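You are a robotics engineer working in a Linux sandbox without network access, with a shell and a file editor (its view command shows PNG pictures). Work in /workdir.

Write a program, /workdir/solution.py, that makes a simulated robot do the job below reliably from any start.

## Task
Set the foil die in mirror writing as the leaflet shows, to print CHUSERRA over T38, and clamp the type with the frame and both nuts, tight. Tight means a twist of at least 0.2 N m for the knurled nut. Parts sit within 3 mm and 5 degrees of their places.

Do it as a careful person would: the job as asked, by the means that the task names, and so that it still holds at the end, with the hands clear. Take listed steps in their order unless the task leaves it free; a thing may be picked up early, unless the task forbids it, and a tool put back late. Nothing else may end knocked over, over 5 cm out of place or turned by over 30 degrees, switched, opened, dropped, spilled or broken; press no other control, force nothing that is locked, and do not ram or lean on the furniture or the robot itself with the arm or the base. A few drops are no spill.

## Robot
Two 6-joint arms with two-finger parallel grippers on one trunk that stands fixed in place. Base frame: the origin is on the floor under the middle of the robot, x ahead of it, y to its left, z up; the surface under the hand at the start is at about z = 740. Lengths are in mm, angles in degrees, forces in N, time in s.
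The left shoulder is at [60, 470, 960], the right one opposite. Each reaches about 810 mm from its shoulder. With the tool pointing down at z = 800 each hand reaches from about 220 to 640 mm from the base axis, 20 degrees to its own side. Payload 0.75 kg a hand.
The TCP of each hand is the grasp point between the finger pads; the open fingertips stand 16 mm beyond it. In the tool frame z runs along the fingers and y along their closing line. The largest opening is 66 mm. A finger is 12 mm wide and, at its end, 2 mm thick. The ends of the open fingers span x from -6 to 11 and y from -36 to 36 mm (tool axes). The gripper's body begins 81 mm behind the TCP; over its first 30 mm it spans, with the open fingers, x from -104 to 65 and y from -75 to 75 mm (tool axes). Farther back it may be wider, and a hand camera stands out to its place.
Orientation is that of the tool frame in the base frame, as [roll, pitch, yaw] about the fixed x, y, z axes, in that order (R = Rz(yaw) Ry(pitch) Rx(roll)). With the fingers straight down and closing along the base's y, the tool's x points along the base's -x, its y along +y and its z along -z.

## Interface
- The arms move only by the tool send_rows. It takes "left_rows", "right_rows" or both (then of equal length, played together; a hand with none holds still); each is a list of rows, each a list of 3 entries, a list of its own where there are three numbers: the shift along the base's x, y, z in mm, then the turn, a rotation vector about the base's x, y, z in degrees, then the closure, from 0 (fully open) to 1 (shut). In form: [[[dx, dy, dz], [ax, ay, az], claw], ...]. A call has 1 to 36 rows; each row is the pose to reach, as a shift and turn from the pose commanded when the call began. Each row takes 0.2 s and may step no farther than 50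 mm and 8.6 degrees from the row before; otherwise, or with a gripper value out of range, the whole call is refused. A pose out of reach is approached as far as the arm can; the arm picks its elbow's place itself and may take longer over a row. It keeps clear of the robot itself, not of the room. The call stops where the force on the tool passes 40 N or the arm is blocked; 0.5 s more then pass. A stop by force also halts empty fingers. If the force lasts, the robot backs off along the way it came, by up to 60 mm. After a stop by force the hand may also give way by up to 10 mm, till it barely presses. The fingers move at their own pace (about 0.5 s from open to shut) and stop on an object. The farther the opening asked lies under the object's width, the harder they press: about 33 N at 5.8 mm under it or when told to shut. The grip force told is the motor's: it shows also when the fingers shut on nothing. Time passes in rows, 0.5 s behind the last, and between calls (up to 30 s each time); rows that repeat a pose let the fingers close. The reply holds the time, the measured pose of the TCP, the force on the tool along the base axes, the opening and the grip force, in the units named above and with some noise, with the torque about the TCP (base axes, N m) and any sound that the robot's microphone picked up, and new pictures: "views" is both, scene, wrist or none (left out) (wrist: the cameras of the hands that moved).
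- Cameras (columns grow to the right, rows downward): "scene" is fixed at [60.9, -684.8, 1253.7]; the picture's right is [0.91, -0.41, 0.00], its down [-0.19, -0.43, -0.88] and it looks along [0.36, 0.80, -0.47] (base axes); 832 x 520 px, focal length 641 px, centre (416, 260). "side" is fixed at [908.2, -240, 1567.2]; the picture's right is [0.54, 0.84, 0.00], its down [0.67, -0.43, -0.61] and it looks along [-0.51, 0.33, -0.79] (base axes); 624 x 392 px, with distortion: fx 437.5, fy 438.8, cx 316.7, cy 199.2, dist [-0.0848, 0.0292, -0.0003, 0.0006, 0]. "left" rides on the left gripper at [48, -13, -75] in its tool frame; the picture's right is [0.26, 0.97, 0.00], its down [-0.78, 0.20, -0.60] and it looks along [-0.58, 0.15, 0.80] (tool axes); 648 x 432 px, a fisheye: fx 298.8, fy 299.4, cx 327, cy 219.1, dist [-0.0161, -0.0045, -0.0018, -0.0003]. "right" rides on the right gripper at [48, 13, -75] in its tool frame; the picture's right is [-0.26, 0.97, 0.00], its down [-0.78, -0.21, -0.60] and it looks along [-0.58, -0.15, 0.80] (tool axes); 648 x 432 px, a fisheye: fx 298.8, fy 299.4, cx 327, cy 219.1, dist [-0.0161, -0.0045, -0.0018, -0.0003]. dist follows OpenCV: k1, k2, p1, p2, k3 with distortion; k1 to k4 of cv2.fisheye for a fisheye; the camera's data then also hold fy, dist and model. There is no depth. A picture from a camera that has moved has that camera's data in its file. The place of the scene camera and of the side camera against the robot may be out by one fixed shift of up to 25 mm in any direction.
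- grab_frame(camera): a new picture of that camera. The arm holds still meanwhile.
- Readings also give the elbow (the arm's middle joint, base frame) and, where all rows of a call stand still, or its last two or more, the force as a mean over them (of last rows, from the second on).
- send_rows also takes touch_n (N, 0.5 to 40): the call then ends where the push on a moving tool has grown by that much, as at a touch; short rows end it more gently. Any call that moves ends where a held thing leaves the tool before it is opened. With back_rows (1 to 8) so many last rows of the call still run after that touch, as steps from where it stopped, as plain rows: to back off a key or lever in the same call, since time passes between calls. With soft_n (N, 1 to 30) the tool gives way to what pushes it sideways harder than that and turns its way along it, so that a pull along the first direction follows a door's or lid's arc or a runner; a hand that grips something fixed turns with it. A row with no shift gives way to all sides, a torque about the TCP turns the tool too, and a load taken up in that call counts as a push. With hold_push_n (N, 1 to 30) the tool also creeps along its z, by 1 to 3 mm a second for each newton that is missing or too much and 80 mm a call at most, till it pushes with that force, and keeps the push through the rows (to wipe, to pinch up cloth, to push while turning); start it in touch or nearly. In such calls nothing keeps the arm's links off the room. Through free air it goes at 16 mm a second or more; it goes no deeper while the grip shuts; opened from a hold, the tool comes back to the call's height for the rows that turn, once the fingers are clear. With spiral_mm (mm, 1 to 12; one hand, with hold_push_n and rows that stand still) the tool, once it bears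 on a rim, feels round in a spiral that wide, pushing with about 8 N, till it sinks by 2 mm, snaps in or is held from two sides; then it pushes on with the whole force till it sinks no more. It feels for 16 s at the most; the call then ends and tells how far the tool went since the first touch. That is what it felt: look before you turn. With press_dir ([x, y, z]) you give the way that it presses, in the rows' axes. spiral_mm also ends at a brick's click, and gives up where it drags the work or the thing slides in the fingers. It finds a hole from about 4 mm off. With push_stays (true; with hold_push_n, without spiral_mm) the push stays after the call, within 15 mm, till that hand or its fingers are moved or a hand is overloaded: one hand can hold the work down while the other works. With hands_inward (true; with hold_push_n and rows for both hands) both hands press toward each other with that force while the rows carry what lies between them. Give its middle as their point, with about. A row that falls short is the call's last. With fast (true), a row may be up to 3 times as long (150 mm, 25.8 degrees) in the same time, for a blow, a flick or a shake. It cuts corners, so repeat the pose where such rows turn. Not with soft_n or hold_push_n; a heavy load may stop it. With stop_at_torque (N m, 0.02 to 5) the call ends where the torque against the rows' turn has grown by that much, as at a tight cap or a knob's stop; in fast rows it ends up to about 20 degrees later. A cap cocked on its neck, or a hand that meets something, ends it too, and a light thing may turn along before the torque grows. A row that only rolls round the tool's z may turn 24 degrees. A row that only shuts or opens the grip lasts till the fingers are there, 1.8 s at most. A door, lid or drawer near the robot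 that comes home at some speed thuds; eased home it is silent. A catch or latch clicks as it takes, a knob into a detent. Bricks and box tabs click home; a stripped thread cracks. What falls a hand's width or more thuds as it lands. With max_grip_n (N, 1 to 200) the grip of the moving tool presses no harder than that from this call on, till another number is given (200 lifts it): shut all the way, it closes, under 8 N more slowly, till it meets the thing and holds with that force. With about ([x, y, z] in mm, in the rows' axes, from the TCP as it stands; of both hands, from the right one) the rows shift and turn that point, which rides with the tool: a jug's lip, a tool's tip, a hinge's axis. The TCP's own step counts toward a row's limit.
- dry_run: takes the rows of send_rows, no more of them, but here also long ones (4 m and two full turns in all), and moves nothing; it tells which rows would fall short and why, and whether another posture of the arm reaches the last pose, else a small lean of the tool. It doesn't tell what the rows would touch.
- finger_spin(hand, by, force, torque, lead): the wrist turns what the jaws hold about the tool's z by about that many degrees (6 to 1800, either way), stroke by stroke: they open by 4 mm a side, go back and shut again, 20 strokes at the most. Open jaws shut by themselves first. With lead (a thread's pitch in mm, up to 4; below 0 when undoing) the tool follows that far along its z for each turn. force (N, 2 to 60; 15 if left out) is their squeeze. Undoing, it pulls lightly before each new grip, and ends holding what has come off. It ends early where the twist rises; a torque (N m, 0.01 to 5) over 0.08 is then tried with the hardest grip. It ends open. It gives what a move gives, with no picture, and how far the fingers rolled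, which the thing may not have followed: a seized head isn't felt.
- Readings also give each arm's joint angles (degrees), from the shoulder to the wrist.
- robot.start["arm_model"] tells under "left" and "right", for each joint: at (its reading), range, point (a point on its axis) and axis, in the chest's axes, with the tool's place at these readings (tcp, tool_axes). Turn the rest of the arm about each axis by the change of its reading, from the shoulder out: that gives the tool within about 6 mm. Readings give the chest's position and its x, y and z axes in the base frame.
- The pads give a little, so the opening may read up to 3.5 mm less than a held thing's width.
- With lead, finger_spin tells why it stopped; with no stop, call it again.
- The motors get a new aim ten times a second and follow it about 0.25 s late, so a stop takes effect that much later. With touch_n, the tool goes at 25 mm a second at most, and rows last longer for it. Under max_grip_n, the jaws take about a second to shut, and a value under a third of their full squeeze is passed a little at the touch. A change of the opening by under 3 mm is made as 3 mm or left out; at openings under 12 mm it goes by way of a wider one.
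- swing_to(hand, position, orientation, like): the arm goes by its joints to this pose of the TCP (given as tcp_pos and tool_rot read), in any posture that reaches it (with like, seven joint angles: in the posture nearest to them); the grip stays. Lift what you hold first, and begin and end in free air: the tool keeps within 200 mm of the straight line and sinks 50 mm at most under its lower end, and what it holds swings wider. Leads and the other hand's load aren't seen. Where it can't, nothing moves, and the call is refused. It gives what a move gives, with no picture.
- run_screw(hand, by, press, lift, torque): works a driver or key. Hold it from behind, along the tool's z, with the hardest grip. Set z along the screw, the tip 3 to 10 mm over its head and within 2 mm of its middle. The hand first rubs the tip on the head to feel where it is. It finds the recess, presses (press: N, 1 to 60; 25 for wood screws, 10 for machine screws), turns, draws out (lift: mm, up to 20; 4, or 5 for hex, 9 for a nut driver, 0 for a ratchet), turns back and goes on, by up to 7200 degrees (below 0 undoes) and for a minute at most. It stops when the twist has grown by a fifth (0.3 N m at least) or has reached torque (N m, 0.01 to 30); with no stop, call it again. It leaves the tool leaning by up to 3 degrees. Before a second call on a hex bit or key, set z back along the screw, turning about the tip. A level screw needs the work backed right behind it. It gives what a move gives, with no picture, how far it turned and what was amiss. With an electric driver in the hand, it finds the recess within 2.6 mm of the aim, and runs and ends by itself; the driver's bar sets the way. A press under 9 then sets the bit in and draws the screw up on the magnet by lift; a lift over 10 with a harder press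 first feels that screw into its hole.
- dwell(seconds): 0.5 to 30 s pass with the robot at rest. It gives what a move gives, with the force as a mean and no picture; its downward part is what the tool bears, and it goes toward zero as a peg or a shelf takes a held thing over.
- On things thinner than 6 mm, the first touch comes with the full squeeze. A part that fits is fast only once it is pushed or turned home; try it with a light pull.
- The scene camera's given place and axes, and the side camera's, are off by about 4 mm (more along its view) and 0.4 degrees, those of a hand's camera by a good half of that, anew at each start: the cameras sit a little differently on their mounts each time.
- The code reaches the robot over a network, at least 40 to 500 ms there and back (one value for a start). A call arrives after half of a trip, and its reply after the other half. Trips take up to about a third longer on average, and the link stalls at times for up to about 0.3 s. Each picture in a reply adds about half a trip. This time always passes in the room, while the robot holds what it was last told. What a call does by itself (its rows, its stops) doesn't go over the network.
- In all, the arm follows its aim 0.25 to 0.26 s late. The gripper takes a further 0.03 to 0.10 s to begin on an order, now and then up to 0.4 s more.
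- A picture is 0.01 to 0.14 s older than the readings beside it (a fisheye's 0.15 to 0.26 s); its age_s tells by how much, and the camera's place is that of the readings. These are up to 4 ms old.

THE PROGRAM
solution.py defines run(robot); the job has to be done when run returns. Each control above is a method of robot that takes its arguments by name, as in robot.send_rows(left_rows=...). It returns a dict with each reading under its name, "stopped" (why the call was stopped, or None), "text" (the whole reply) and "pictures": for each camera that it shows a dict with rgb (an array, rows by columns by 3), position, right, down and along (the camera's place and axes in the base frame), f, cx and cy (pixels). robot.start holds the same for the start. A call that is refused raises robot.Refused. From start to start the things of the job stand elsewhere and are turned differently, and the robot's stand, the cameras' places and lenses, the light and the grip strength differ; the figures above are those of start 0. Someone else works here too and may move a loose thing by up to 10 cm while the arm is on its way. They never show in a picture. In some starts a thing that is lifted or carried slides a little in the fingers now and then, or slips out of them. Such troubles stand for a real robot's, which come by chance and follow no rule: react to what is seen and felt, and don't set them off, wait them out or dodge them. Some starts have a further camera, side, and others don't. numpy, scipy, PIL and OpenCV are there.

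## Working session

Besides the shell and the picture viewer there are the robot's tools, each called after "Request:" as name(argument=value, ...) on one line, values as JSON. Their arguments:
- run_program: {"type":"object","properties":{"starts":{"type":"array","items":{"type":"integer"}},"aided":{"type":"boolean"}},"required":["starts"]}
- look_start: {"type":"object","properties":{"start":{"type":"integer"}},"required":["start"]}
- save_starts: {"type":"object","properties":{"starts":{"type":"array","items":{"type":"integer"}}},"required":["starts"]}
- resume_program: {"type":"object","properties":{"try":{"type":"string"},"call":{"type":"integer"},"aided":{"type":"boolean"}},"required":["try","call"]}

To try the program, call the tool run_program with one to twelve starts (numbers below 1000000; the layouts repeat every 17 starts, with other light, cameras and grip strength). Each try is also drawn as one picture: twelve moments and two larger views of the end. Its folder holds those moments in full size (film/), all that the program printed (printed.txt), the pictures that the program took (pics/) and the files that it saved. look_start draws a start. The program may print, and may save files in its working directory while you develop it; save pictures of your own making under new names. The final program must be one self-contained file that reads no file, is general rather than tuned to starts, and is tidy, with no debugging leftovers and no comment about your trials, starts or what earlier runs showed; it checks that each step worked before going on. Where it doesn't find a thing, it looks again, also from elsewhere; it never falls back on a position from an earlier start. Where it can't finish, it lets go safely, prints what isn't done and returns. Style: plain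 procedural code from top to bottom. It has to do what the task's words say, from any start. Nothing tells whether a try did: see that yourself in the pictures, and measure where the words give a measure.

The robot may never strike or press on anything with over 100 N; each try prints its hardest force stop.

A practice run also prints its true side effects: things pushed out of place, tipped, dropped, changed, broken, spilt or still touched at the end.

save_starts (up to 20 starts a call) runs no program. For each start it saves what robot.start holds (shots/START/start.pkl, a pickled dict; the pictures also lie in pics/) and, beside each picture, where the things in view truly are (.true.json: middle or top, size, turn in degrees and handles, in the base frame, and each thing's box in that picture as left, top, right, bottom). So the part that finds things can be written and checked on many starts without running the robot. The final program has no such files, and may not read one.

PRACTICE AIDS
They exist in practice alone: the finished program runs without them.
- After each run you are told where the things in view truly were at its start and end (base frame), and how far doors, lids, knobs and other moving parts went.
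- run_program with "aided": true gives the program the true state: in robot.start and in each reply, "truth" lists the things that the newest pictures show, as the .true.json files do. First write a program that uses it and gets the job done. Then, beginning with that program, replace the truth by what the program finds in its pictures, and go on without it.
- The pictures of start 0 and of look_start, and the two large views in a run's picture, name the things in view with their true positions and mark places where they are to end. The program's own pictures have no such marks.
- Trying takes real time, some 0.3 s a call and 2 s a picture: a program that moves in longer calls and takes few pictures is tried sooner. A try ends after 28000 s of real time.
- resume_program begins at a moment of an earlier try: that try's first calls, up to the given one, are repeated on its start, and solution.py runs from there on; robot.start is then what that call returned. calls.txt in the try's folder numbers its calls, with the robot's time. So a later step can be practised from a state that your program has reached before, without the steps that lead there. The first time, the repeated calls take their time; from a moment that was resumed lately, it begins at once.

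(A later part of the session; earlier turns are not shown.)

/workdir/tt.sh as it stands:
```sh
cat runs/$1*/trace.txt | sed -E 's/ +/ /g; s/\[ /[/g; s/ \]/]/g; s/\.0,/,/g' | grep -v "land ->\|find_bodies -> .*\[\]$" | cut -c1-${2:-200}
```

```bash
cd /workdir; wc -l runs/023_start{1,2,4,6,9,10,11}/trace.txt; grep -n "=====" runs/023_start4/trace.txt; bash tt.sh 023_start4 | awk '/===== setting type T/,0' | head -150 | cut -c1-170
```

```text
   499 runs/023_start1/trace.txt
   237 runs/023_start2/trace.txt
   868 runs/023_start4/trace.txt
   891 runs/023_start6/trace.txt
   676 runs/023_start9/trace.txt
   787 runs/023_start10/trace.txt
   562 runs/023_start11/trace.txt
  4520 total
8:  37  122  ===== bringing the holder within reach
9:  37  122  ===== setting type C
25:  57  195  ===== setting type H
41:  71  250  ===== setting type U
57:  92  325  ===== setting type S
73: 107  380  ===== setting type E
99: 142  508  ===== setting type R
115: 159  569  ===== setting type R
131: 175  624  ===== setting type A
147: 198  704  ===== setting type T
177: 243  880  ===== setting type 3
193: 263  949  ===== setting type 8
219: 299 1082  ===== lining up the type
 198 704 ===== setting type T
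 198 704 advance <type [428.6 -327. 750.4] yaw 23.2 lean 103 |T d[-0.4 -2. 0.4] yaw -157 tilt 103> None
 198 704 plan_move -> plan(right w14 j24.0 th70 tw0 put) (4s)
 200 715 still_there -> True v58 <type [428.8 -327.9 750.4] yaw 22.4 lean 102 |T d[-0.2 -2.9 0.4] yaw -157 tilt 103> 
 200 715 find_bodies -> [v58][] 
 208 742 pick -> True width 12.7 (24s)
 208 742 put_down right plan(right w14 j24.0 th70 tw0 put)
 210 753 see_load -> v59 <type [438.7 -243.8 787.5] yaw -179.5 lean 20 |T d[-0.3 -1.8 1.5] yaw 0 tilt 22> hold [-11.5 0. 20.] 
 210 753 find_bodies -> [v59][] 
 214 765 still_there -> True v60 <T [439.9 -211.4 762.] yaw -0.0 lean 0 |T d[-1.1 -1.4 0.] yaw 0 tilt 0> 
 214 765 advance <T [439.9 -211.4 762.] yaw -0.0 lean 0 |T d[-1.1 -1.4 0.] yaw 0 tilt 0> seat type T
 214 765 plan_move -> plan(right w16 j26.0 th20 tw0 SEAT) 
 217 780 still_there -> True v61 <T [440.2 -211. 762.] yaw -1.7 lean 0 |T d[-0.8 -1. 0.] yaw 0 tilt 0> 
 217 780 find_bodies -> [v61][] 
 226 811 pick -> True width 15.0 (27s)
 226 811 seat_type right seat type T 0
 228 822 see_load -> v62 <T [409. 26.9 821.6] yaw 90.1 lean 7 |T d[-0. -1.1 -1.4] yaw 91 tilt 6> hold [-4.8 0.1 33.2] 
 228 822 see_holder -> v62 <holder [396.4 47.4 767.4] yaw 89.7 lean 0 |holder d[-0.6 -0.6 -0.6] yaw 90 tilt 0> s0.98 
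 237 855 in_holder -> [3. -18.2 12.5] 
 238 859 in_holder -> [13.9 -21.9 19.5] 
 238 859 in_holder -> [13.9 -21.9 19.5] 
 240 865 see_holder -> v63 <holder [396.2 46.7 767.6] yaw 89.9 lean 0 |holder d[-0.8 -1.3 -0.4] yaw 90 tilt 0> s0.95 
 240 865 see_type -> T False 0.8 v63 
 242 877 see_holder -> v64 <holder [396.1 47.2 767.9] yaw 89.7 lean 0 |holder d[-0.9 -0.8 -0.1] yaw 90 tilt 0> s0.96 
 242 877 see_type -> T False 0.8 v64 
 243 880 see_holder -> v65 <holder [395.1 46.6 767.5] yaw 89.7 lean 0 |holder d[-1.9 -1.4 -0.5] yaw 90 tilt 0> s0.88 
 243 880 see_type -> T True -2.0 v65 
 243 880 ===== setting type 3
 243 880 advance <3 [281.9 85.2 762.1] yaw 11.4 lean 0 |3 d[-0.1 -0.8 0.1] yaw 12 tilt 0> seat type 3
 243 880 plan_move -> plan(left w16 j26.0 th0 tw0 SEAT) 
 244 884 still_there -> True v66 <3 [281.4 85.4 762.1] yaw 11.8 lean 0 |3 d[-0.6 -0.6 0.1] yaw 12 tilt 0> 
 244 884 find_bodies -> [v66][] 
 253 914 pick -> True width 14.8 (22s)
 253 914 seat_type left seat type 3 0
 254 919 see_load -> v67 <3 [406. 30.6 829.6] yaw 89.2 lean 7 |3 d[-1. -1.4 0.6] yaw 89 tilt 7> hold [2.8 -0.1 32.] 
 254 919 see_holder -> v67 <holder [396.3 47.3 768.1] yaw 89.6 lean 0 |holder d[-0.7 -0.7 0.1] yaw 90 tilt 0> s0.88 
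 260 940 in_holder -> [-9.8 -17.9 13.4] 
 261 944 in_holder -> [-0.5 -17.8 16.] 
 261 944 in_holder -> [-0.5 -17.8 16.] 
 263 949 see_holder -> v68 <holder [396.3 46.7 768.5] yaw 89.6 lean 0 |holder d[-0.7 -1.3 0.5] yaw 90 tilt 0> s0.89 
 263 949 see_type -> 3 True 0.3 v68 
 263 949 ===== setting type 8
 263 949 advance <8 [487.6 -43.7 762.1] yaw -90.0 lean 0 |8 d[-0.4 -0.7 0.1] yaw -90 tilt 0> seat type 8
 263 949 plan_move -> plan(right w16 j26.0 th20 tw0 put) 
 265 961 still_there -> True v69 <8 [487.6 -44.9 762.1] yaw -91.1 lean 0 |8 d[-0.4 -1.9 0.1] yaw -90 tilt 0> 
 265 961 find_bodies -> [v69][] 
 272 984 pick -> True width 15.0 (21s)
 272 984 put_down right plan(right w16 j26.0 th20 tw0 put)
 273 992 see_load -> v70 <8 [313.5 7.4 807.8] yaw -179.7 lean 1 |8 d[-0.5 -0.6 0.8] yaw -179 tilt 0> hold [7.4 -0.2 32.9] 
 273 992 find_bodies -> [v70][] 
 277 1004 still_there -> True v71 <8 [321.4 7.2 762.] yaw -179.3 lean 0 |8 d[0.4 -0.8 -0.] yaw -180 tilt 0> 
 277 1004 advance <8 [321.4 7.2 762.] yaw -179.3 lean 0 |8 d[0.4 -0.8 -0.] yaw -180 tilt 0> seat type 8
 277 1004 plan_move -> plan(left w16 j26.0 th0 tw0 SEAT) 
 279 1014 still_there -> True v72 <8 [320.5 7.2 762.] yaw 179.9 lean 0 |8 d[-0.5 -0.8 -0.] yaw -180 tilt 0> 
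 279 1014 find_bodies -> [v72][] 
 288 1044 pick -> True width 15.0 (26s)
 288 1044 seat_type left seat type 8 0
 289 1050 see_load -> v73 <8 [406.8 16. 828.7] yaw 90.0 lean 8 |8 d[-1.2 -1. 0.7] yaw 90 tilt 8> hold [3.3 0.2 32.7] 
 289 1050 see_holder -> v73 <holder [396.2 47.3 768.1] yaw 89.6 lean 0 |holder d[-0.8 -0.7 0.1] yaw 90 tilt 0> s0.96 
 296 1075 in_holder -> [-11. -18.3 13.7] 
 297 1077 in_holder -> [-11.2 -18.2 13.8] 
 299 1082 see_holder -> v74 <holder [396. 46.7 768.] yaw 89.6 lean 0 |holder d[-1. -1.3 -0.] yaw 90 tilt 0> s0.88 
 299 1082 see_type -> 8 True 2.9 v74 
 299 1082 ===== lining up the type
 302 1092 see_holder -> v77 <holder [396. 47.4 767.7] yaw 89.8 lean 0 |holder d[-1. -0.6 -0.3] yaw 90 tilt 0> s0.97 
 302 1092 see_type -> A True -0.1 v77 
 302 1092 see_holder -> v76 <holder [396.4 47.2 767.6] yaw 89.6 lean 0 |holder d[-0.6 -0.8 -0.4] yaw 90 tilt 0> s0.98 
 302 1092 see_type -> E True 2.3 v76 
 302 1092 see_holder -> v75 <holder [395.7 48.3 767.8] yaw 89.9 lean 0 |holder d[-1.3 0.3 -0.2] yaw 90 tilt 0> s0.92 
 302 1092 see_type -> U True 1.5 v75 
 302 1092 see_holder -> v75 <holder [395.7 48.3 767.8] yaw 89.9 lean 0 |holder d[-1.3 0.3 -0.2] yaw 90 tilt 0> s0.93 
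 302 1092 see_type -> C True -0.2 v75 
 302 1092 see_holder -> v76 <holder [396.4 47.2 767.6] yaw 89.6 lean 0 |holder d[-0.6 -0.8 -0.4] yaw 90 tilt 0> s0.97 
 302 1092 see_type -> 8 True 2.1 v76 
 302 1092 see_holder -> v77 <holder [396. 47.4 767.8] yaw 89.8 lean 0 |holder d[-1. -0.6 -0.2] yaw 90 tilt 0> s0.97 
 302 1092 see_type -> R True 2.9 v77 
 302 1092 see_holder -> v76 <holder [396.4 47.2 767.6] yaw 89.6 lean 0 |holder d[-0.6 -0.8 -0.4] yaw 90 tilt 0> s0.98 
 302 1092 see_type -> R True 2.6 v76 
 302 1092 see_holder -> v76 <holder [396.4 47.3 767.6] yaw 89.6 lean 0 |holder d[-0.6 -0.7 -0.4] yaw 90 tilt 0> s0.96 
 302 1092 see_type -> 3 True 2.5 v76 
 302 1092 see_holder -> v75 <holder [395.7 48.3 767.8] yaw 89.9 lean 0 |holder d[-1.3 0.3 -0.2] yaw 90 tilt 0> s0.92 
 302 1092 see_type -> S True 2.0 v75 
 302 1092 see_holder -> v75 <holder [395.7 48.3 767.8] yaw 89.9 lean 0 |holder d[-1.3 0.3 -0.2] yaw 90 tilt 0> s0.93 
 302 1092 see_type -> H True 0.5 v75 
 302 1092 see_holder -> v75 <holder [395.7 48.3 767.8] yaw 89.9 lean 0 |holder d[-1.3 0.3 -0.2] yaw 90 tilt 0> s0.93 
 302 1092 see_type -> T False -2.0 v75 
 302 1092 see_holder -> v76 <holder [396.4 47.2 767.6] yaw 89.6 lean 0 |holder d[-0.6 -0.8 -0.4] yaw 90 tilt 0> s0.98 
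 302 1092 see_type -> T False -2.0 v76 
 302 1092 see_holder -> v77 <holder [396. 47.4 767.7] yaw 89.8 lean 0 |holder d[-1. -0.6 -0.3] yaw 90 tilt 0> s0.96 
 302 1092 see_type -> T False -2.0 v77 
 304 1104 see_holder -> v78 <holder [396.3 47.2 767.9] yaw 89.6 lean 0 |holder d[-0.7 -0.8 -0.1] yaw 90 tilt 0> s0.96 
 304 1104 see_type -> T False -2.0 v78 
 305 1106 see_holder -> v79 <holder [395.6 45.5 767.8] yaw 89.5 lean 0 |holder d[-1.4 -2.5 -0.2] yaw 90 tilt 0> s0.86 
 305 1106 see_type -> T True -1.5 v79 
 305 1106 slide_type <R [377.3 12.5 774.9] yaw 89.5 lean 0 |R d[-1.7 -2.5 -0.1] yaw 90 tilt 0>
 308 1119 see_holder -> v80 <holder [397.1 48.1 767.7] yaw 89.7 lean 0 |holder d[0.1 0.1 -0.3] yaw 90 tilt 0> s0.79 
 308 1119 see_type -> R True 2.9 v80 
 316 1140 see_holder -> v81 <holder [397.1 47. 767.8] yaw 89.6 lean 0 |holder d[0.1 -1. -0.2] yaw 90 tilt 0> s0.88 
 316 1140 see_type -> R True 1.7 v81 
 320 1160 see_holder -> v84 <holder [396.5 46.6 768.4] yaw 89.8 lean 0 |holder d[-0.5 -1.4 0.4] yaw 90 tilt 0> s0.96 
 320 1160 see_type -> A True -0.1 v84 
 320 1160 see_holder -> v83 <holder [396.6 47.4 767.4] yaw 89.7 lean 0 |holder d[-0.4 -0.6 -0.6] yaw 90 tilt 0> s0.96 
 320 1160 see_type -> E True 2.6 v83 
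 320 1160 see_holder -> v82 <holder [396.2 47. 768.1] yaw 89.6 lean 0 |holder d[-0.8 -1. 0.1] yaw 90 tilt 0> s0.89 
 320 1160 see_type -> U True 1.7 v82 
 320 1160 see_holder -> v82 <holder [396.1 47. 768.2] yaw 89.5 lean 0 |holder d[-0.9 -1. 0.2] yaw 90 tilt 0> s0.91 
 320 1160 see_type -> C True -0.2 v82 
 320 1160 see_holder -> v83 <holder [396.6 47.5 767.4] yaw 89.7 lean 0 |holder d[-0.4 -0.5 -0.6] yaw 90 tilt 0> s0.97 
 320 1160 see_type -> 8 True 2.4 v83 
 320 1160 see_holder -> v84 <holder [396.6 46.6 768.4] yaw 89.8 lean 0 |holder d[-0.4 -1.4 0.4] yaw 90 tilt 0> s0.96 
 320 1160 see_type -> R True 1.7 v84 
 320 1160 see_holder -> v83 <holder [396.6 47.5 767.4] yaw 89.7 lean 0 |holder d[-0.4 -0.5 -0.6] yaw 90 tilt 0> s0.96 
 320 1160 see_type -> R True 2.6 v83 
 320 1160 see_holder -> v83 <holder [396.6 47.5 767.4] yaw 89.7 lean 0 |holder d[-0.4 -0.5 -0.6] yaw 90 tilt 0> s0.95 
 320 1160 see_type -> 3 True 2.8 v83 
 320 1160 see_holder -> v82 <holder [396.2 47. 768.1] yaw 89.6 lean 0 |holder d[-0.8 -1. 0.1] yaw 90 tilt 0> s0.89 
 320 1160 see_type -> S True 2.2 v82 
 320 1160 see_holder -> v82 <holder [396.1 47. 768.2] yaw 89.5 lean 0 |holder d[-0.9 -1. 0.2] yaw 90 tilt 0> s0.91 
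 320 1160 see_type -> H True 0.7 v82 
 320 1160 see_holder -> v83 <holder [396.6 47.5 767.4] yaw 89.7 lean 0 |holder d[-0.4 -0.5 -0.6] yaw 90 tilt 0> s0.97 
 320 1160 see_type -> T False -1.5 v83 
 320 1160 see_holder -> v82 <holder [396.2 47. 768.1] yaw 89.6 lean 0 |holder d[-0.8 -1. 0.1] yaw 90 tilt 0> s0.89 
 320 1160 see_type -> T False -1.5 v82 
 320 1160 see_holder -> v84 <holder [396.6 46.6 768.4] yaw 89.8 lean 0 |holder d[-0.4 -1.4 0.4] yaw 90 tilt 0> s0.98 
 320 1160 see_type -> T False -1.5 v84 
 322 1172 see_holder -> v85 <holder [395.7 47. 768.] yaw 89.6 lean 0 |holder d[-1.3 -1. 0.] yaw 90 tilt 0> s0.98 
 322 1172 see_type -> T False -1.5 v85 
 323 1174 see_holder -> v86 <holder [395. 46.7 767.8] yaw 89.7 lean 0 |holder d[-2. -1.3 -0.2] yaw 90 tilt 0> s0.86 
 323 1174 see_type -> T True -1.5 v86 
 323 1174 slide_type <3 [413.1 48.9 774.8] yaw 89.7 lean 0 |3 d[-1.9 -1.1 -0.2] yaw 90 tilt 0>
 324 1178 see_holder -> v87 <holder [396.5 46.8 767.8] yaw 89.6 lean 0 |holder d[-0.5 -1.2 -0.2] yaw 90 tilt 0> s0.91 
 324 1178 see_type -> 3 True 3.0 v87 
 334 1206 see_holder -> v88 <holder [396.2 47.1 768.1] yaw 89.6 lean 0 |holder d[-0.8 -0.9 0.1] yaw 90 tilt 0> s0.88 
 334 1206 see_type -> 3 True -1.0 v88 
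 337 1215 see_holder -> v91 <holder [396.2 47.2 767.9] yaw 89.6 lean 0 |holder d[-0.8 -0.8 -0.1] yaw 90 tilt 0> s0.99 
 337 1215 see_type -> A True -0.1 v91 
 337 1215 see_holder -> v90 <holder [396.1 47. 767.9] yaw 89.7 lean 0 |holder d[-0.9 -1. -0.1] yaw 90 tilt 0> s0.99 
 337 1215 see_type -> E True 2.6 v90 
 337 1215 see_holder -> v89 <holder [396.5 47. 767.6] yaw 89.7 lean 0 |holder d[-0.5 -1. -0.4] yaw 90 tilt 0> s0.91 
 337 1215 see_type -> U True 1.5 v89 
 337 1215 see_holder -> v89 <holder [396.5 47. 767.6] yaw 89.7 lean 0 |holder d[-0.5 -1. -0.4] yaw 90 tilt 0> s0.92 
 337 1215 see_type -> C True -0.2 v89 
 337 1215 see_holder -> v90 <holder [396.1 47. 767.9] yaw 89.7 lean 0 |holder d[-0.9 -1. -0.1] yaw 90 tilt 0> s0.99 
 337 1215 see_type -> 8 True -0.4 v90 
 337 1215 see_holder -> v91 <holder [396.2 47.3 767.9] yaw 89.6 lean 0 |holder d[-0.8 -0.7 -0.1] yaw 90 tilt 0> s0.99 
 337 1215 see_type -> R True 1.4 v91 
 337 1215 see_holder -> v90 <holder [396.1 47. 767.9] yaw 89.7 lean 0 |holder d[-0.9 -1. -0.1] yaw 90 tilt 0> s0.99 
 337 1215 see_type -> R True 2.6 v90 
 337 1215 see_holder -> v90 <holder [396.1 47. 767.9] yaw 89.7 lean 0 |holder d[-0.9 -1. -0.1] yaw 90 tilt 0> s0.99 
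 337 1215 see_type -> 3 True -1.0 v90 
```

```bash
cd /workdir; grep -n "=====" runs/023_start9/trace.txt;  bash tt.sh 023_start9 | awk '/===== setting type U/,0' | grep -v "see_holder" | head -120 | cut -c1-150
```

```text
10:  43  175  ===== bringing the holder within reach
52: 107  378  ===== setting type C
68: 126  446  ===== setting type H
86: 148  525  ===== setting type U
114: 183  657  ===== setting type S
 148 525 ===== setting type U
 148 525 advance <U [381. -121.5 762.] yaw 11.3 lean 0 |U d[0. 0.5 -0.] yaw 10 tilt 0> seat type U
 148 525 plan_move -> plan(right w15 j25.0 th10 tw0 put) 
 151 539 still_there -> True v54 <U [381.8 -122.6 762.] yaw 9.7 lean 0 |U d[0.8 -0.6 -0.] yaw 10 tilt 0> 
 151 539 find_bodies -> [v54][] 
 155 551 pick -> True width 13.7 (17s)
 155 551 put_down right plan(right w15 j25.0 th10 tw0 put)
 156 557 see_load -> v55 <U [420.7 -38.2 805.4] yaw -59.8 lean 1 |U d[-0.3 0.8 -0.6] yaw -60 tilt 1> hold [5.3 0.1 29.1] 
 156 557 find_bodies -> [v55][] 
 160 568 still_there -> True v56 <U [419.6 -37.8 762.] yaw -60.1 lean 0 |U d[-0.4 0.2 -0.] yaw -60 tilt 0> 
 160 568 advance <U [419.6 -37.8 762.] yaw -60.1 lean 0 |U d[-0.4 0.2 -0.] yaw -60 tilt 0> seat type U
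 160 568 plan_move -> plan(left w16 j26.0 th20 tw0 SEAT) 
 162 579 still_there -> True v57 <U [421.3 -39.1 762.] yaw -59.9 lean 0 |U d[1.3 -1.1 -0.] yaw -60 tilt 0> 
 162 579 find_bodies -> [v57][] 
 168 598 pick -> True width 15.1 (20s)
 168 598 seat_type left seat type U 0
 169 604 see_load -> v58 <U [458.3 94.5 827.8] yaw -119.7 lean 7 |U d[0.3 0.5 0.8] yaw -119 tilt 7> hold [7.6 -0.1 29.6] 
 178 637 in_holder -> [9.8 18.3 13.6] 
 179 641 in_holder -> [15.1 18.3 14.] 
 180 646 in_holder -> [18.1 18.1 13.6] 
 181 652 in_holder -> [17.6 18.1 13.6] 
 181 652 in_holder -> [17.6 18.1 13.6] 
 183 657 see_type -> U True -2.3 v59 
 183 657 ===== setting type S
 183 657 advance <S [572.7 208.1 762.] yaw -21.4 lean 0 |S d[0.7 1.1 -0.] yaw -23 tilt 0> seat type S
 183 657 plan_move -> plan(left w16 j26.0 th10 tw0 SEAT) 
 184 662 still_there -> True v60 <S [573. 207.5 762.] yaw -22.6 lean 0 |S d[1. 0.5 0.] yaw -23 tilt 0> 
 184 662 find_bodies -> [v60][] 
 191 685 pick -> True width 14.8 (19s)
 191 685 seat_type left seat type S 0
 192 690 see_load -> v61 <S [463.7 95.1 829.4] yaw -119.6 lean 8 |S d[0.7 1.1 1.4] yaw -120 tilt 8> hold [3.5 -0.1 30.3] 
 198 712 in_holder -> [-2.7 18.1 14.] 
 199 716 in_holder -> [-1.1 17.9 14.] 
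 200 722 in_holder -> [1.8 17.9 14.1] 
 201 727 in_holder -> [2. 18.1 14.1] 
 201 727 in_holder -> [2. 18.1 14.1] 
 203 732 see_type -> S False -3.8 v62 
 205 740 see_type -> S False -3.8 v63 
 206 745 see_type -> S False -3.8 v64 
 207 750 see_type -> S False -3.8 v65 
 207 750 find_again <S [463.1 92.1 775.4] yaw -119.5 lean 0 |S d[0.1 -0.9 -0.6] yaw -120 tilt 8>
 207 750 examine [463.1 92.1 774.4]
 210 767 find_bodies -> [v66 v67 v68][] 
 210 767 search [463.1 92.1 758.]
 212 779 find_bodies -> [v69 v70][] 
 214 790 find_bodies -> [v71 v72][] 
 216 797 find_bodies -> [v73 v74][] 
 218 807 find_bodies -> [v75 v76][] 
 221 822 find_bodies -> [v77 v78][] 
 224 836 find_bodies -> [v79 v80][] 
 227 853 find_bodies -> [v81 v82][] 
 230 866 find_bodies -> [v83 v84][] 
 233 883 find_bodies -> [v85 v86][] 
 237 905 find_bodies -> [v87 v88][] 
 240 918 find_bodies -> [v89 v90][] 
 242 926 find_bodies -> [v91 v92][] 
 245 940 find_bodies -> [v93 v94][] 
 247 947 find_bodies -> [v95 v96][] 
 250 962 find_bodies -> [v97 v98][] 
 253 979 find_bodies -> [v99 v100][] 
 256 991 find_bodies -> [v101 v102][] 
 258 1000 find_bodies -> [v103 v104][] 
 261 1013 find_bodies -> [v105 v106][] 
 264 1028 find_bodies -> [v107 v108][] 
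 267 1039 find_bodies -> [v109 v110][] 
 270 1055 find_bodies -> [v111 v112][] 
 270 1055 advance <type [516.6 -261.8 746.9] yaw 27.3 lean 90 |R d[1.6 1.2 -0.1] yaw -152 tilt 90> None
 270 1055 plan_move -> plan(right w16 j26.0 th50 tw0 put) (2s)
 272 1065 still_there -> True v113 <type [516.7 -261.8 746.9] yaw 39.5 lean 90 |R d[1.7 1.2 -0.1] yaw -152 tilt 90> 
 272 1065 find_bodies -> [v113][] 
 276 1077 pick -> True width 14.8 (14s)
 276 1077 put_down right plan(right w16 j26.0 th50 tw0 put)
 278 1087 see_load -> v114 <type [542.7 -229.9 800.5] yaw 90.5 lean 4 |R d[1.7 2.1 -0.5] yaw -89 tilt 7> hold [16.4 -0.7 26.9] 
 278 1087 find_bodies -> [v114][] 
 282 1098 still_there -> True v115 <type [542.2 -207.8 762.] yaw 90.8 lean 0 |R d[1.2 1.2 -0.] yaw -89 tilt 0> 
 282 1098 find_again <type [542.2 -207.8 762.] yaw 90.8 lean 0 |R d[1.2 1.2 -0.] yaw -89 tilt 0>
 282 1098 examine [542.2 -207.8 761.]
 286 1119 find_bodies -> [v116 v117 v118][<R [542. -207.8 762.] yaw -88.1 lean 0 |R d[1. 1.2 0.] yaw -89 tilt 0>] 
 286 1119 advance <type [588.3 -259.9 746.9] yaw 33.6 lean 90 |8 d[1.3 1.1 0.9] yaw -33 tilt 90> None
 286 1119 plan_move -> plan(right w16 j26.0 th100 tw0 put) (2s)
 288 1130 still_there -> True v119 <type [587.9 -259. 746.9] yaw 16.8 lean 90 |8 d[0.9 2. 0.9] yaw -33 tilt 90> 
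 288 1130 find_bodies -> [v119][] 
 293 1146 pick -> True width 14.8 (17s)
 293 1146 put_down right plan(right w16 j26.0 th100 tw0 put)
 295 1155 see_load -> v120 <type [486.1 -193.1 800.3] yaw 119.5 lean 85 |8 d[0.1 1.9 -0.7] yaw -3 tilt 90> hold [22.6 -0.2 12.7] 
 295 1155 find_bodies -> [v120][] 
 299 1167 still_there -> True v121 <type [486.9 -194.9 755.] yaw 122.8 lean 90 |8 d[0.9 1.1 1.] yaw 97 tilt 90> 
 299 1167 advance <type [486.9 -194.9 755.] yaw 122.8 lean 90 |8 d[0.9 1.1 1.] yaw 97 tilt 90> None
 299 1167 plan_move -> plan(right w16 j26.0 th50 tw0 put) (2s)
 301 1175 still_there -> True v122 <type [486.3 -194.4 755.] yaw 124.2 lean 90 |8 d[0.3 1.6 1.] yaw 97 tilt 90> 
 301 1175 find_bodies -> [v122][] 
 306 1190 pick -> True width 14.8 (18s)
 306 1190 put_down right plan(right w16 j26.0 th50 tw0 put)
 307 1197 see_load -> v123 <type [492.8 -180.4 797.6] yaw 90.4 lean 8 |8 d[0.8 1.6 -0.4] yaw -90 tilt 6> hold [17.9 -0.6 27.1] 
 307 1197 find_bodies -> [v123][] 
 311 1208 still_there -> True v124 <type [493.1 -156.7 762.] yaw 90.7 lean 0 |8 d[1.1 1.3 0.] yaw -90 tilt 0> 
 311 1208 find_again <type [493.1 -156.7 762.] yaw 90.7 lean 0 |8 d[1.1 1.3 0.] yaw -90 tilt 0>
 311 1208 examine [493.1 -156.7 761.]
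 315 1228 find_bodies -> [v125 v126 v127][<8 [492.9 -157.5 762.] yaw -88.7 lean 0 |8 d[0.9 0.5 -0.] yaw -90 tilt 0>] 
 315 1228 search [461.3 88.7 761.4]
 318 1242 find_bodies -> [v128 v129][] 
 320 1253 find_bodies -> [v130 v131][] 
 322 1260 find_bodies -> [v132 v133][] 
 324 1270 find_bodies -> [v134 v135][] 
 327 1285 find_bodies -> [v136 v137][] 
 330 1298 find_bodies -> [v138 v139][] 
 333 1315 find_bodies -> [v140 v141][] 
 336 1329 find_bodies -> [v142 v143][] 
 339 1346 find_bodies -> [v144 v145][] 
 343 1367 find_bodies -> [v146 v147][] 
 346 1380 find_bodies -> [v148 v149][] 
 348 1388 find_bodies -> [v150 v151][] 
 351 1402 find_bodies -> [v152 v153][] 
 353 1410 find_bodies -> [v154 v155][] 
 356 1424 find_bodies -> [v156 v157][] 
 359 1441 find_bodies -> [v158 v159][] 
 362 1453 find_bodies -> [v160 v161][] 
 364 1463 find_bodies -> [v162 v163][] 
 367 1476 find_bodies -> [v164 v165][] 
 369 1486 find_bodies -> [v166 v167][] 
```

```bash
cd /workdir; grep -n "=====" runs/023_start10/trace.txt;  bash tt.sh 023_start10 | awk '/===== setting type T/,0' | grep -v "see_holder" | grep -v "see_type -> [CHUSERA] True" | head -120 | cut -c1-150
```

```text
6:  34  114  ===== bringing the holder within reach
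7:  34  114  ===== setting type C
23:  58  227  ===== setting type H
41:  78  306  ===== setting type U
57: 101  398  ===== setting type S
73: 119  466  ===== setting type E
90: 140  549  ===== setting type R
116: 173  677  ===== setting type R
132: 189  742  ===== setting type A
148: 204  797  ===== setting type T
164: 218  850  ===== setting type 3
180: 233  908  ===== setting type 8
391: 549 2080  ===== lining up the type
 204 797 ===== setting type T
 204 797 advance <T [311.3 -268.5 762.] yaw -170.0 lean 0 |T d[-0.7 1.5 0.] yaw -172 tilt 0> seat type T
 204 797 plan_move -> plan(right w16 j26.0 th0 tw0 SEAT) 
 205 804 still_there -> True v55 <T [312.6 -267.9 762.] yaw -171.7 lean 0 |T d[0.6 2.1 0.] yaw -172 tilt 0> 
 205 804 find_bodies -> [v55][] 
 210 820 pick -> True width 15.0 (15s)
 210 820 seat_type right seat type T 0
 211 826 see_load -> v56 <T [360.5 -65.7 826.1] yaw -90.1 lean 6 |T d[-0.5 2.3 0.1] yaw -91 tilt 7> hold [1.6 0.2 31.7] 
 215 841 in_holder -> [4. -18.3 13.9] 
 216 845 in_holder -> [12.9 -18.3 14.5] 
 216 845 in_holder -> [12.9 -18.3 14.5] 
 218 850 see_type -> T True -0.4 v57 
 218 850 ===== setting type 3
 218 850 advance <3 [404.6 179.5 762.] yaw -170.0 lean 0 |3 d[-0.4 1.5 0.] yaw -171 tilt 0> seat type 3
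 218 850 plan_move -> plan(left w16 j26.0 th20 tw0 SEAT) 
 220 860 still_there -> True v58 <3 [404.8 179.7 762.] yaw -169.8 lean 0 |3 d[-0.2 1.7 0.] yaw -171 tilt 0> 
 220 860 find_bodies -> [v58][] 
 225 876 pick -> True width 15.0 (17s)
 225 876 seat_type left seat type 3 0
 226 882 see_load -> v59 <3 [364.3 -33.6 819.7] yaw -89.9 lean 7 |3 d[-0.7 1.4 -0.3] yaw -90 tilt 7> hold [-4.2 0.4 33.3] 
 230 898 in_holder -> [-9.5 -18.4 12.1] 
 231 902 in_holder -> [-0.6 -18.7 12.1] 
 231 902 in_holder -> [-0.6 -18.7 12.1] 
 233 908 see_type -> 3 True -0.1 v60 
 233 908 ===== setting type 8
 233 908 advance <8 [453.9 24.5 762.] yaw -117.8 lean 0 |8 d[-0.1 1.5 0.] yaw -119 tilt 0> seat type 8
 233 908 plan_move -> plan(right w16 j26.0 th20 tw0 SEAT) 
 235 920 still_there -> True v61 <8 [453.1 25. 762.] yaw -118.4 lean 0 |8 d[-0.9 2. 0.] yaw -119 tilt 0> 
 235 920 find_bodies -> [v61][] 
 243 949 pick -> True width 15.0 (26s)
 243 949 seat_type right seat type 8 0
 244 953 see_load -> v62 <8 [363.5 -54.2 824.8] yaw -89.9 lean 7 |8 d[-0.5 2.8 -0.2] yaw -90 tilt 7> hold [9.8 0.1 34.5] 
 250 976 in_holder -> [-14.2 -17.5 16.8] 
 251 980 seat_type right seat type 8 1
 252 982 see_load -> v63 <8 [361.5 -54. 826.3] yaw -89.3 lean 7 |8 d[-0.5 3. -0.7] yaw -90 tilt 8> hold [9.6 0.1 34.8] 
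 262 1021 in_holder -> [-13.3 -18. 16.9] 
 263 1025 seat_type right seat type 8 2
 264 1027 see_load -> v64 <8 [360.9 -53.4 826.6] yaw -89.0 lean 8 |8 d[-0.1 2.6 -0.4] yaw -90 tilt 8> hold [9.1 -0.1 34.5] 
 270 1051 in_holder -> [-13. -18.1 17.2] 
 271 1055 seat_type right seat type 8 3
 272 1057 see_load -> v65 <8 [361.4 -52. 825.2] yaw -89.1 lean 7 |8 d[-0.6 3. 0.2] yaw -90 tilt 8> hold [8.7 -0.2 34.4] 
 279 1085 in_holder -> [-12. -18.1 16.4] 
 280 1088 advance raises Mishap('the part does not go in')
 280 1088 recover
 282 1092 put_down right <types.Record object at 0x7f8251f1e2b0>
 283 1096 see_load -> v66 <8 [464.7 -52.3 806.6] yaw -120.4 lean 4 |8 d[-0.3 2.7 -0.4] yaw -121 tilt 3> hold [7. -0.2 34.6] 
 283 1096 find_bodies -> [v66][] 
 287 1108 still_there -> True v67 <8 [463.8 -44.7 762.] yaw -119.9 lean 0 |8 d[0.8 3.3 -0.] yaw -120 tilt 0> 
 287 1108 find_again <holder [386.3 -68.2 767.7] yaw -89.7 lean 0 |holder d[-0.7 1.8 -0.3] yaw -90 tilt 0>
 291 1126 locate <holder [386.3 -68.2 767.7] yaw -89.7 lean 0 |holder d[-0.7 1.8 -0.3] yaw -90 tilt 0> [v68 v69 v70]
 291 1126 find_plate -> True <holder [386.4 -68.5 768.] yaw -89.9 lean 0 |holder d[-0.6 1.5 -0.] yaw -90 tilt 0> 
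 291 1126 advance <8 [463.8 -44.7 762.] yaw -119.9 lean 0 |8 d[0.8 3.3 -0.] yaw -120 tilt 0> seat type 8
 291 1126 plan_move -> plan(right w16 j26.0 th10 tw0 SEAT) 
 293 1135 still_there -> True v71 <8 [462.9 -45.5 762.] yaw -120.8 lean 0 |8 d[-0.1 2.5 -0.] yaw -120 tilt 0> 
 293 1135 find_bodies -> [v71][] 
 301 1164 pick -> True width 15.0 (25s)
 301 1164 seat_type right seat type 8 0
 302 1167 see_load -> v72 <8 [361.7 -46.7 825.2] yaw -89.3 lean 7 |8 d[-0.3 2.3 0.2] yaw -90 tilt 7> hold [3.6 0.1 31.6] 
 312 1206 in_holder -> [-14.7 -17.7 18.1] 
 313 1210 seat_type right seat type 8 1
 314 1212 see_load -> v73 <8 [361.3 -48.1 823.9] yaw -89.6 lean 7 |8 d[-0.7 2.9 -0.1] yaw -90 tilt 7> hold [3.7 0.2 31.5] 
 320 1235 in_holder -> [-14.5 -18.1 18.5] 
 321 1239 seat_type right seat type 8 2
 322 1241 see_load -> v74 <8 [361.9 -45.8 826.9] yaw -89.6 lean 7 |8 d[-0.1 3.2 -0.1] yaw -90 tilt 7> hold [3.5 0.2 31.9] 
 328 1264 in_holder -> [-13.7 -18.3 16.3] 
 329 1268 seat_type right seat type 8 3
 330 1270 see_load -> v75 <8 [362.9 -45.6 827.1] yaw -89.9 lean 7 |8 d[-0.1 2.4 0.1] yaw -91 tilt 8> hold [3.4 0.2 31.7] 
 336 1293 in_holder -> [-13.6 -18.2 17.6] 
 337 1297 advance raises Mishap('the part does not go in')
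 337 1297 recover
 339 1300 put_down right <types.Record object at 0x7f8251f1f6b0>
 340 1305 see_load -> v76 <8 [466.7 -70.6 807.4] yaw -120.2 lean 0 |8 d[-0.3 2.4 0.4] yaw -121 tilt 1> hold [3.3 0.2 31.4] 
 340 1305 find_bodies -> [v76][] 
 344 1317 still_there -> True v77 <8 [464.7 -72.1 762.] yaw -120.1 lean 0 |8 d[-0.3 1.9 -0.] yaw -120 tilt 0> 
 344 1317 find_again <holder [386.3 -68.6 767.6] yaw -89.8 lean 0 |holder d[-0.7 2.4 -0.4] yaw -90 tilt 0>
 348 1336 locate <holder [386.3 -68.6 767.6] yaw -89.8 lean 0 |holder d[-0.7 2.4 -0.4] yaw -90 tilt 0> [v78 v79 v80]
 348 1336 find_plate -> True <holder [386.3 -69.1 768.] yaw -89.8 lean 0 |holder d[-0.7 1.9 0.] yaw -90 tilt 0> 
 348 1336 advance <8 [464.7 -72.1 762.] yaw -120.1 lean 0 |8 d[-0.3 1.9 -0.] yaw -120 tilt 0> seat type 8
 348 1336 plan_move -> plan(right w16 j26.0 th10 tw0 SEAT) 
 350 1345 still_there -> True v81 <8 [464.3 -72.7 761.9] yaw -120.4 lean 0 |8 d[-0.7 1.3 -0.1] yaw -120 tilt 0> 
 350 1345 find_bodies -> [v81][] 
 357 1370 pick -> True width 15.0 (18s)
 357 1370 seat_type right seat type 8 0
 358 1373 see_load -> v82 <8 [362.1 -46.6 826.8] yaw -89.5 lean 6 |8 d[0.1 2.4 0.8] yaw -90 tilt 7> hold [4. 0.2 31.9] 
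 366 1404 in_holder -> [-14.7 -17.3 17.4] 
 367 1408 seat_type right seat type 8 1
 368 1410 see_load -> v83 <8 [360.9 -46.3 828.2] yaw -89.2 lean 7 |8 d[-0.1 2.7 0.2] yaw -90 tilt 7> hold [4. 0.2 32.] 
 378 1449 in_holder -> [-14. -18.1 17.7] 
 379 1453 seat_type right seat type 8 2
 380 1455 see_load -> v84 <8 [362.7 -45.9 827.] yaw -89.7 lean 7 |8 d[-0.3 2.1 0.] yaw -90 tilt 8> hold [3.9 0.2 32.] 
 385 1474 in_holder -> [-13.6 -17.9 17.5] 
 386 1478 seat_type right seat type 8 3
 387 1480 see_load -> v85 <8 [362.5 -48.3 826.9] yaw -89.6 lean 7 |8 d[-0.5 1.7 0.9] yaw -90 tilt 8> hold [3.8 0.2 31.6] 
 397 1519 in_holder -> [-13.3 -18.1 18.1] 
 398 1523 advance raises Mishap('the part does not go in')
 398 1523 recover
 400 1526 put_down right <types.Record object at 0x7f8251f1e990>
 401 1530 see_load -> v86 <8 [465.7 -69.9 809.2] yaw -120.4 lean 1 |8 d[-0.3 2.1 1.2] yaw -121 tilt 1> hold [3.7 0.2 31.6] 
 401 1530 find_bodies -> [v86][] 
 405 1543 still_there -> True v87 <8 [465.8 -71.4 762.] yaw -120.2 lean 0 |8 d[-0.2 2.6 -0.] yaw -120 tilt 0> 
 405 1543 find_again <holder [386.1 -69.2 767.5] yaw -89.8 lean 0 |holder d[-0.9 1.8 -0.5] yaw -90 tilt 0>
 409 1561 locate <holder [386.1 -69.2 767.5] yaw -89.8 lean 0 |holder d[-0.9 1.8 -0.5] yaw -90 tilt 0> [v88 v89 v90]
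 409 1561 find_plate -> True <holder [386.6 -69.6 768.] yaw -89.7 lean 0 |holder d[-0.4 1.4 -0.] yaw -90 tilt 0> 
 409 1561 advance <8 [465.8 -71.4 762.] yaw -120.2 lean 0 |8 d[-0.2 2.6 -0.] yaw -120 tilt 0> seat type 8
 409 1561 plan_move -> plan(right w16 j26.0 th10 tw0 SEAT) 
 411 1570 still_there -> True v91 <8 [466. -71.6 762.] yaw -120.4 lean 0 |8 d[-0. 2.4 -0.] yaw -120 tilt 0> 
 411 1570 find_bodies -> [v91][] 
 418 1595 pick -> True width 15.0 (18s)
 418 1595 seat_type right seat type 8 0
 419 1598 see_load -> v92 <8 [362.1 -45.2 827.4] yaw -89.7 lean 6 |8 d[0.1 1.8 0.4] yaw -90 tilt 7> hold [3.9 0.2 32.1] 
 429 1637 in_holder -> [-14.5 -17.4 17.3] 
 430 1641 seat_type right seat type 8 1
 431 1643 see_load -> v93 <8 [360.2 -46.9 826.5] yaw -89.2 lean 7 |8 d[-0.8 2.1 0.5] yaw -90 tilt 7> hold [3.9 0.2 31.9] 
 438 1670 in_holder -> [-13.7 -18. 17.9] 
 439 1674 seat_type right seat type 8 2
 440 1676 see_load -> v94 <8 [361.1 -46.2 827.4] yaw -89.7 lean 7 |8 d[-0.9 2.8 0.4] yaw -90 tilt 7> hold [3.9 0.2 31.9] 
 447 1703 in_holder -> [-13.5 -18. 17.8] 
 448 1707 seat_type right seat type 8 3
 449 1709 see_load -> v95 <8 [361.2 -46.2 828.6] yaw -89.5 lean 7 |8 d[-0.8 2.8 0.6] yaw -90 tilt 7> hold [3.7 0.2 31.9] 
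 456 1736 in_holder -> [-12.6 -17.7 16.1] 
```

```bash
cd /workdir; cat d2.py; python3 - <<'E'
import cv2,numpy as np
ims=[cv2.imread(f) for f in ['runs/023_start9/v59.png','runs/023_start9/v63.png','runs/023_start10/v60.png','runs/023_start10/v68.png']]
ims=[cv2.resize(i[60:340,150:510],None,fx=2,fy=2,interpolation=cv2.INTER_CUBIC) for i in ims]
cv2.imwrite('v/a.png',np.vstack([np.hstack(ims[:2]),np.hstack(ims[2:])]))
E
```

```text
from dev import *
class Lazy(dict):
    def __missing__(s,n): s[n]=mkview(n); return s[n]
def mkview(n,margin=3):
    d=R.V[n]; arm=S.arms[d['arm']=='right']; arm.mat_colour=R.V[n]['colour']
    P=forward(arm,d['q']); rgb=np.ascontiguousarray(cv2.imread(f'{R.dir}/v{n}.png')[...,::-1])
    S.reply={'pictures':{arm.name:dict(rgb=rgb,f=d['focal'][0],fy=d['focal'][1],cx=d['centre'][0],cy=d['centre'][1],dist=d['lens'])},arm.name+'_tcp_pos':P[:3,3],arm.name+'_tool_rot':Rotation.from_matrix(P[:3,:3]).as_euler('xyz',degrees=True),arm.name+'_grip_width':d['opening']}
    v=new_view(arm,margin); v.n=n; v.truth=d['truth']; return v
R=Record()
def openrun(d):
    R.dir=d if '/' in d else 'runs/'+d; R.LOG,R.V,mat,A=pickle.load(open(R.dir+'/log.pkl','rb')); mkarms()
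    for arm,a in zip(S.arms,A): arm.error,arm.mount,arm.bias=a; arm.load=None; arm.direction=np.ones(6)
    S.mat=Record(kind='mat',shape=MAT_SHAPE,pose=mat); S.reserved=[]; S.things=[]; R.v=Lazy(); return R.v
def world(n):
    S.things=[]
    for kind,g,pose,seat,held in R.V[n]['things']:
        t=Record(kind=kind,glyph=g,pose=pose,seat=seat or None,examined=False,tipped=15<lean(pose)<60,shape=TYPE_SHAPES[g] if kind=='type' else dict(nut=NUT_SHAPE,holder=HOLDER_SHAPE,frame=FRAME_SHAPE)[kind]); S.things.append(t)
        if held: arm=S.arms[R.V[n]['arm']=='right']; arm.load=t; arm.hold=R.V[n]['hold']
        if kind=='holder': S.holder=t
def crop(v,p,im=None,r=60,sc=3):
    im=bgr(v) if im is None else im; k=im.shape[1]/648; c=(project(v,np.array(p,float))*k).astype(int); r=int(r*k)
    im=cv2.copyMakeBorder(im,r,r,r,r,cv2.BORDER_CONSTANT); c=np.clip(c,0,[648*k-1,432*k-1]).astype(int)
    return cv2.resize(im[c[1]:c[1]+2*r,c[0]:c[0]+2*r],None,fx=sc/k,fy=sc/k,interpolation=cv2.INTER_CUBIC)
def grey(a): return cv2.cvtColor(np.uint8(np.clip(a*127+127,0,255)),cv2.COLOR_GRAY2BGR)
def ds(x): return f"<{x.glyph or x.kind} {place(x)} yaw {heading(x.pose):.0f} lean {lean(x.pose):.0f}>" if x else 'None'
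import types as _t; _t.Record=Record
def state(f): return pickle.load(open(f,'rb'))
```

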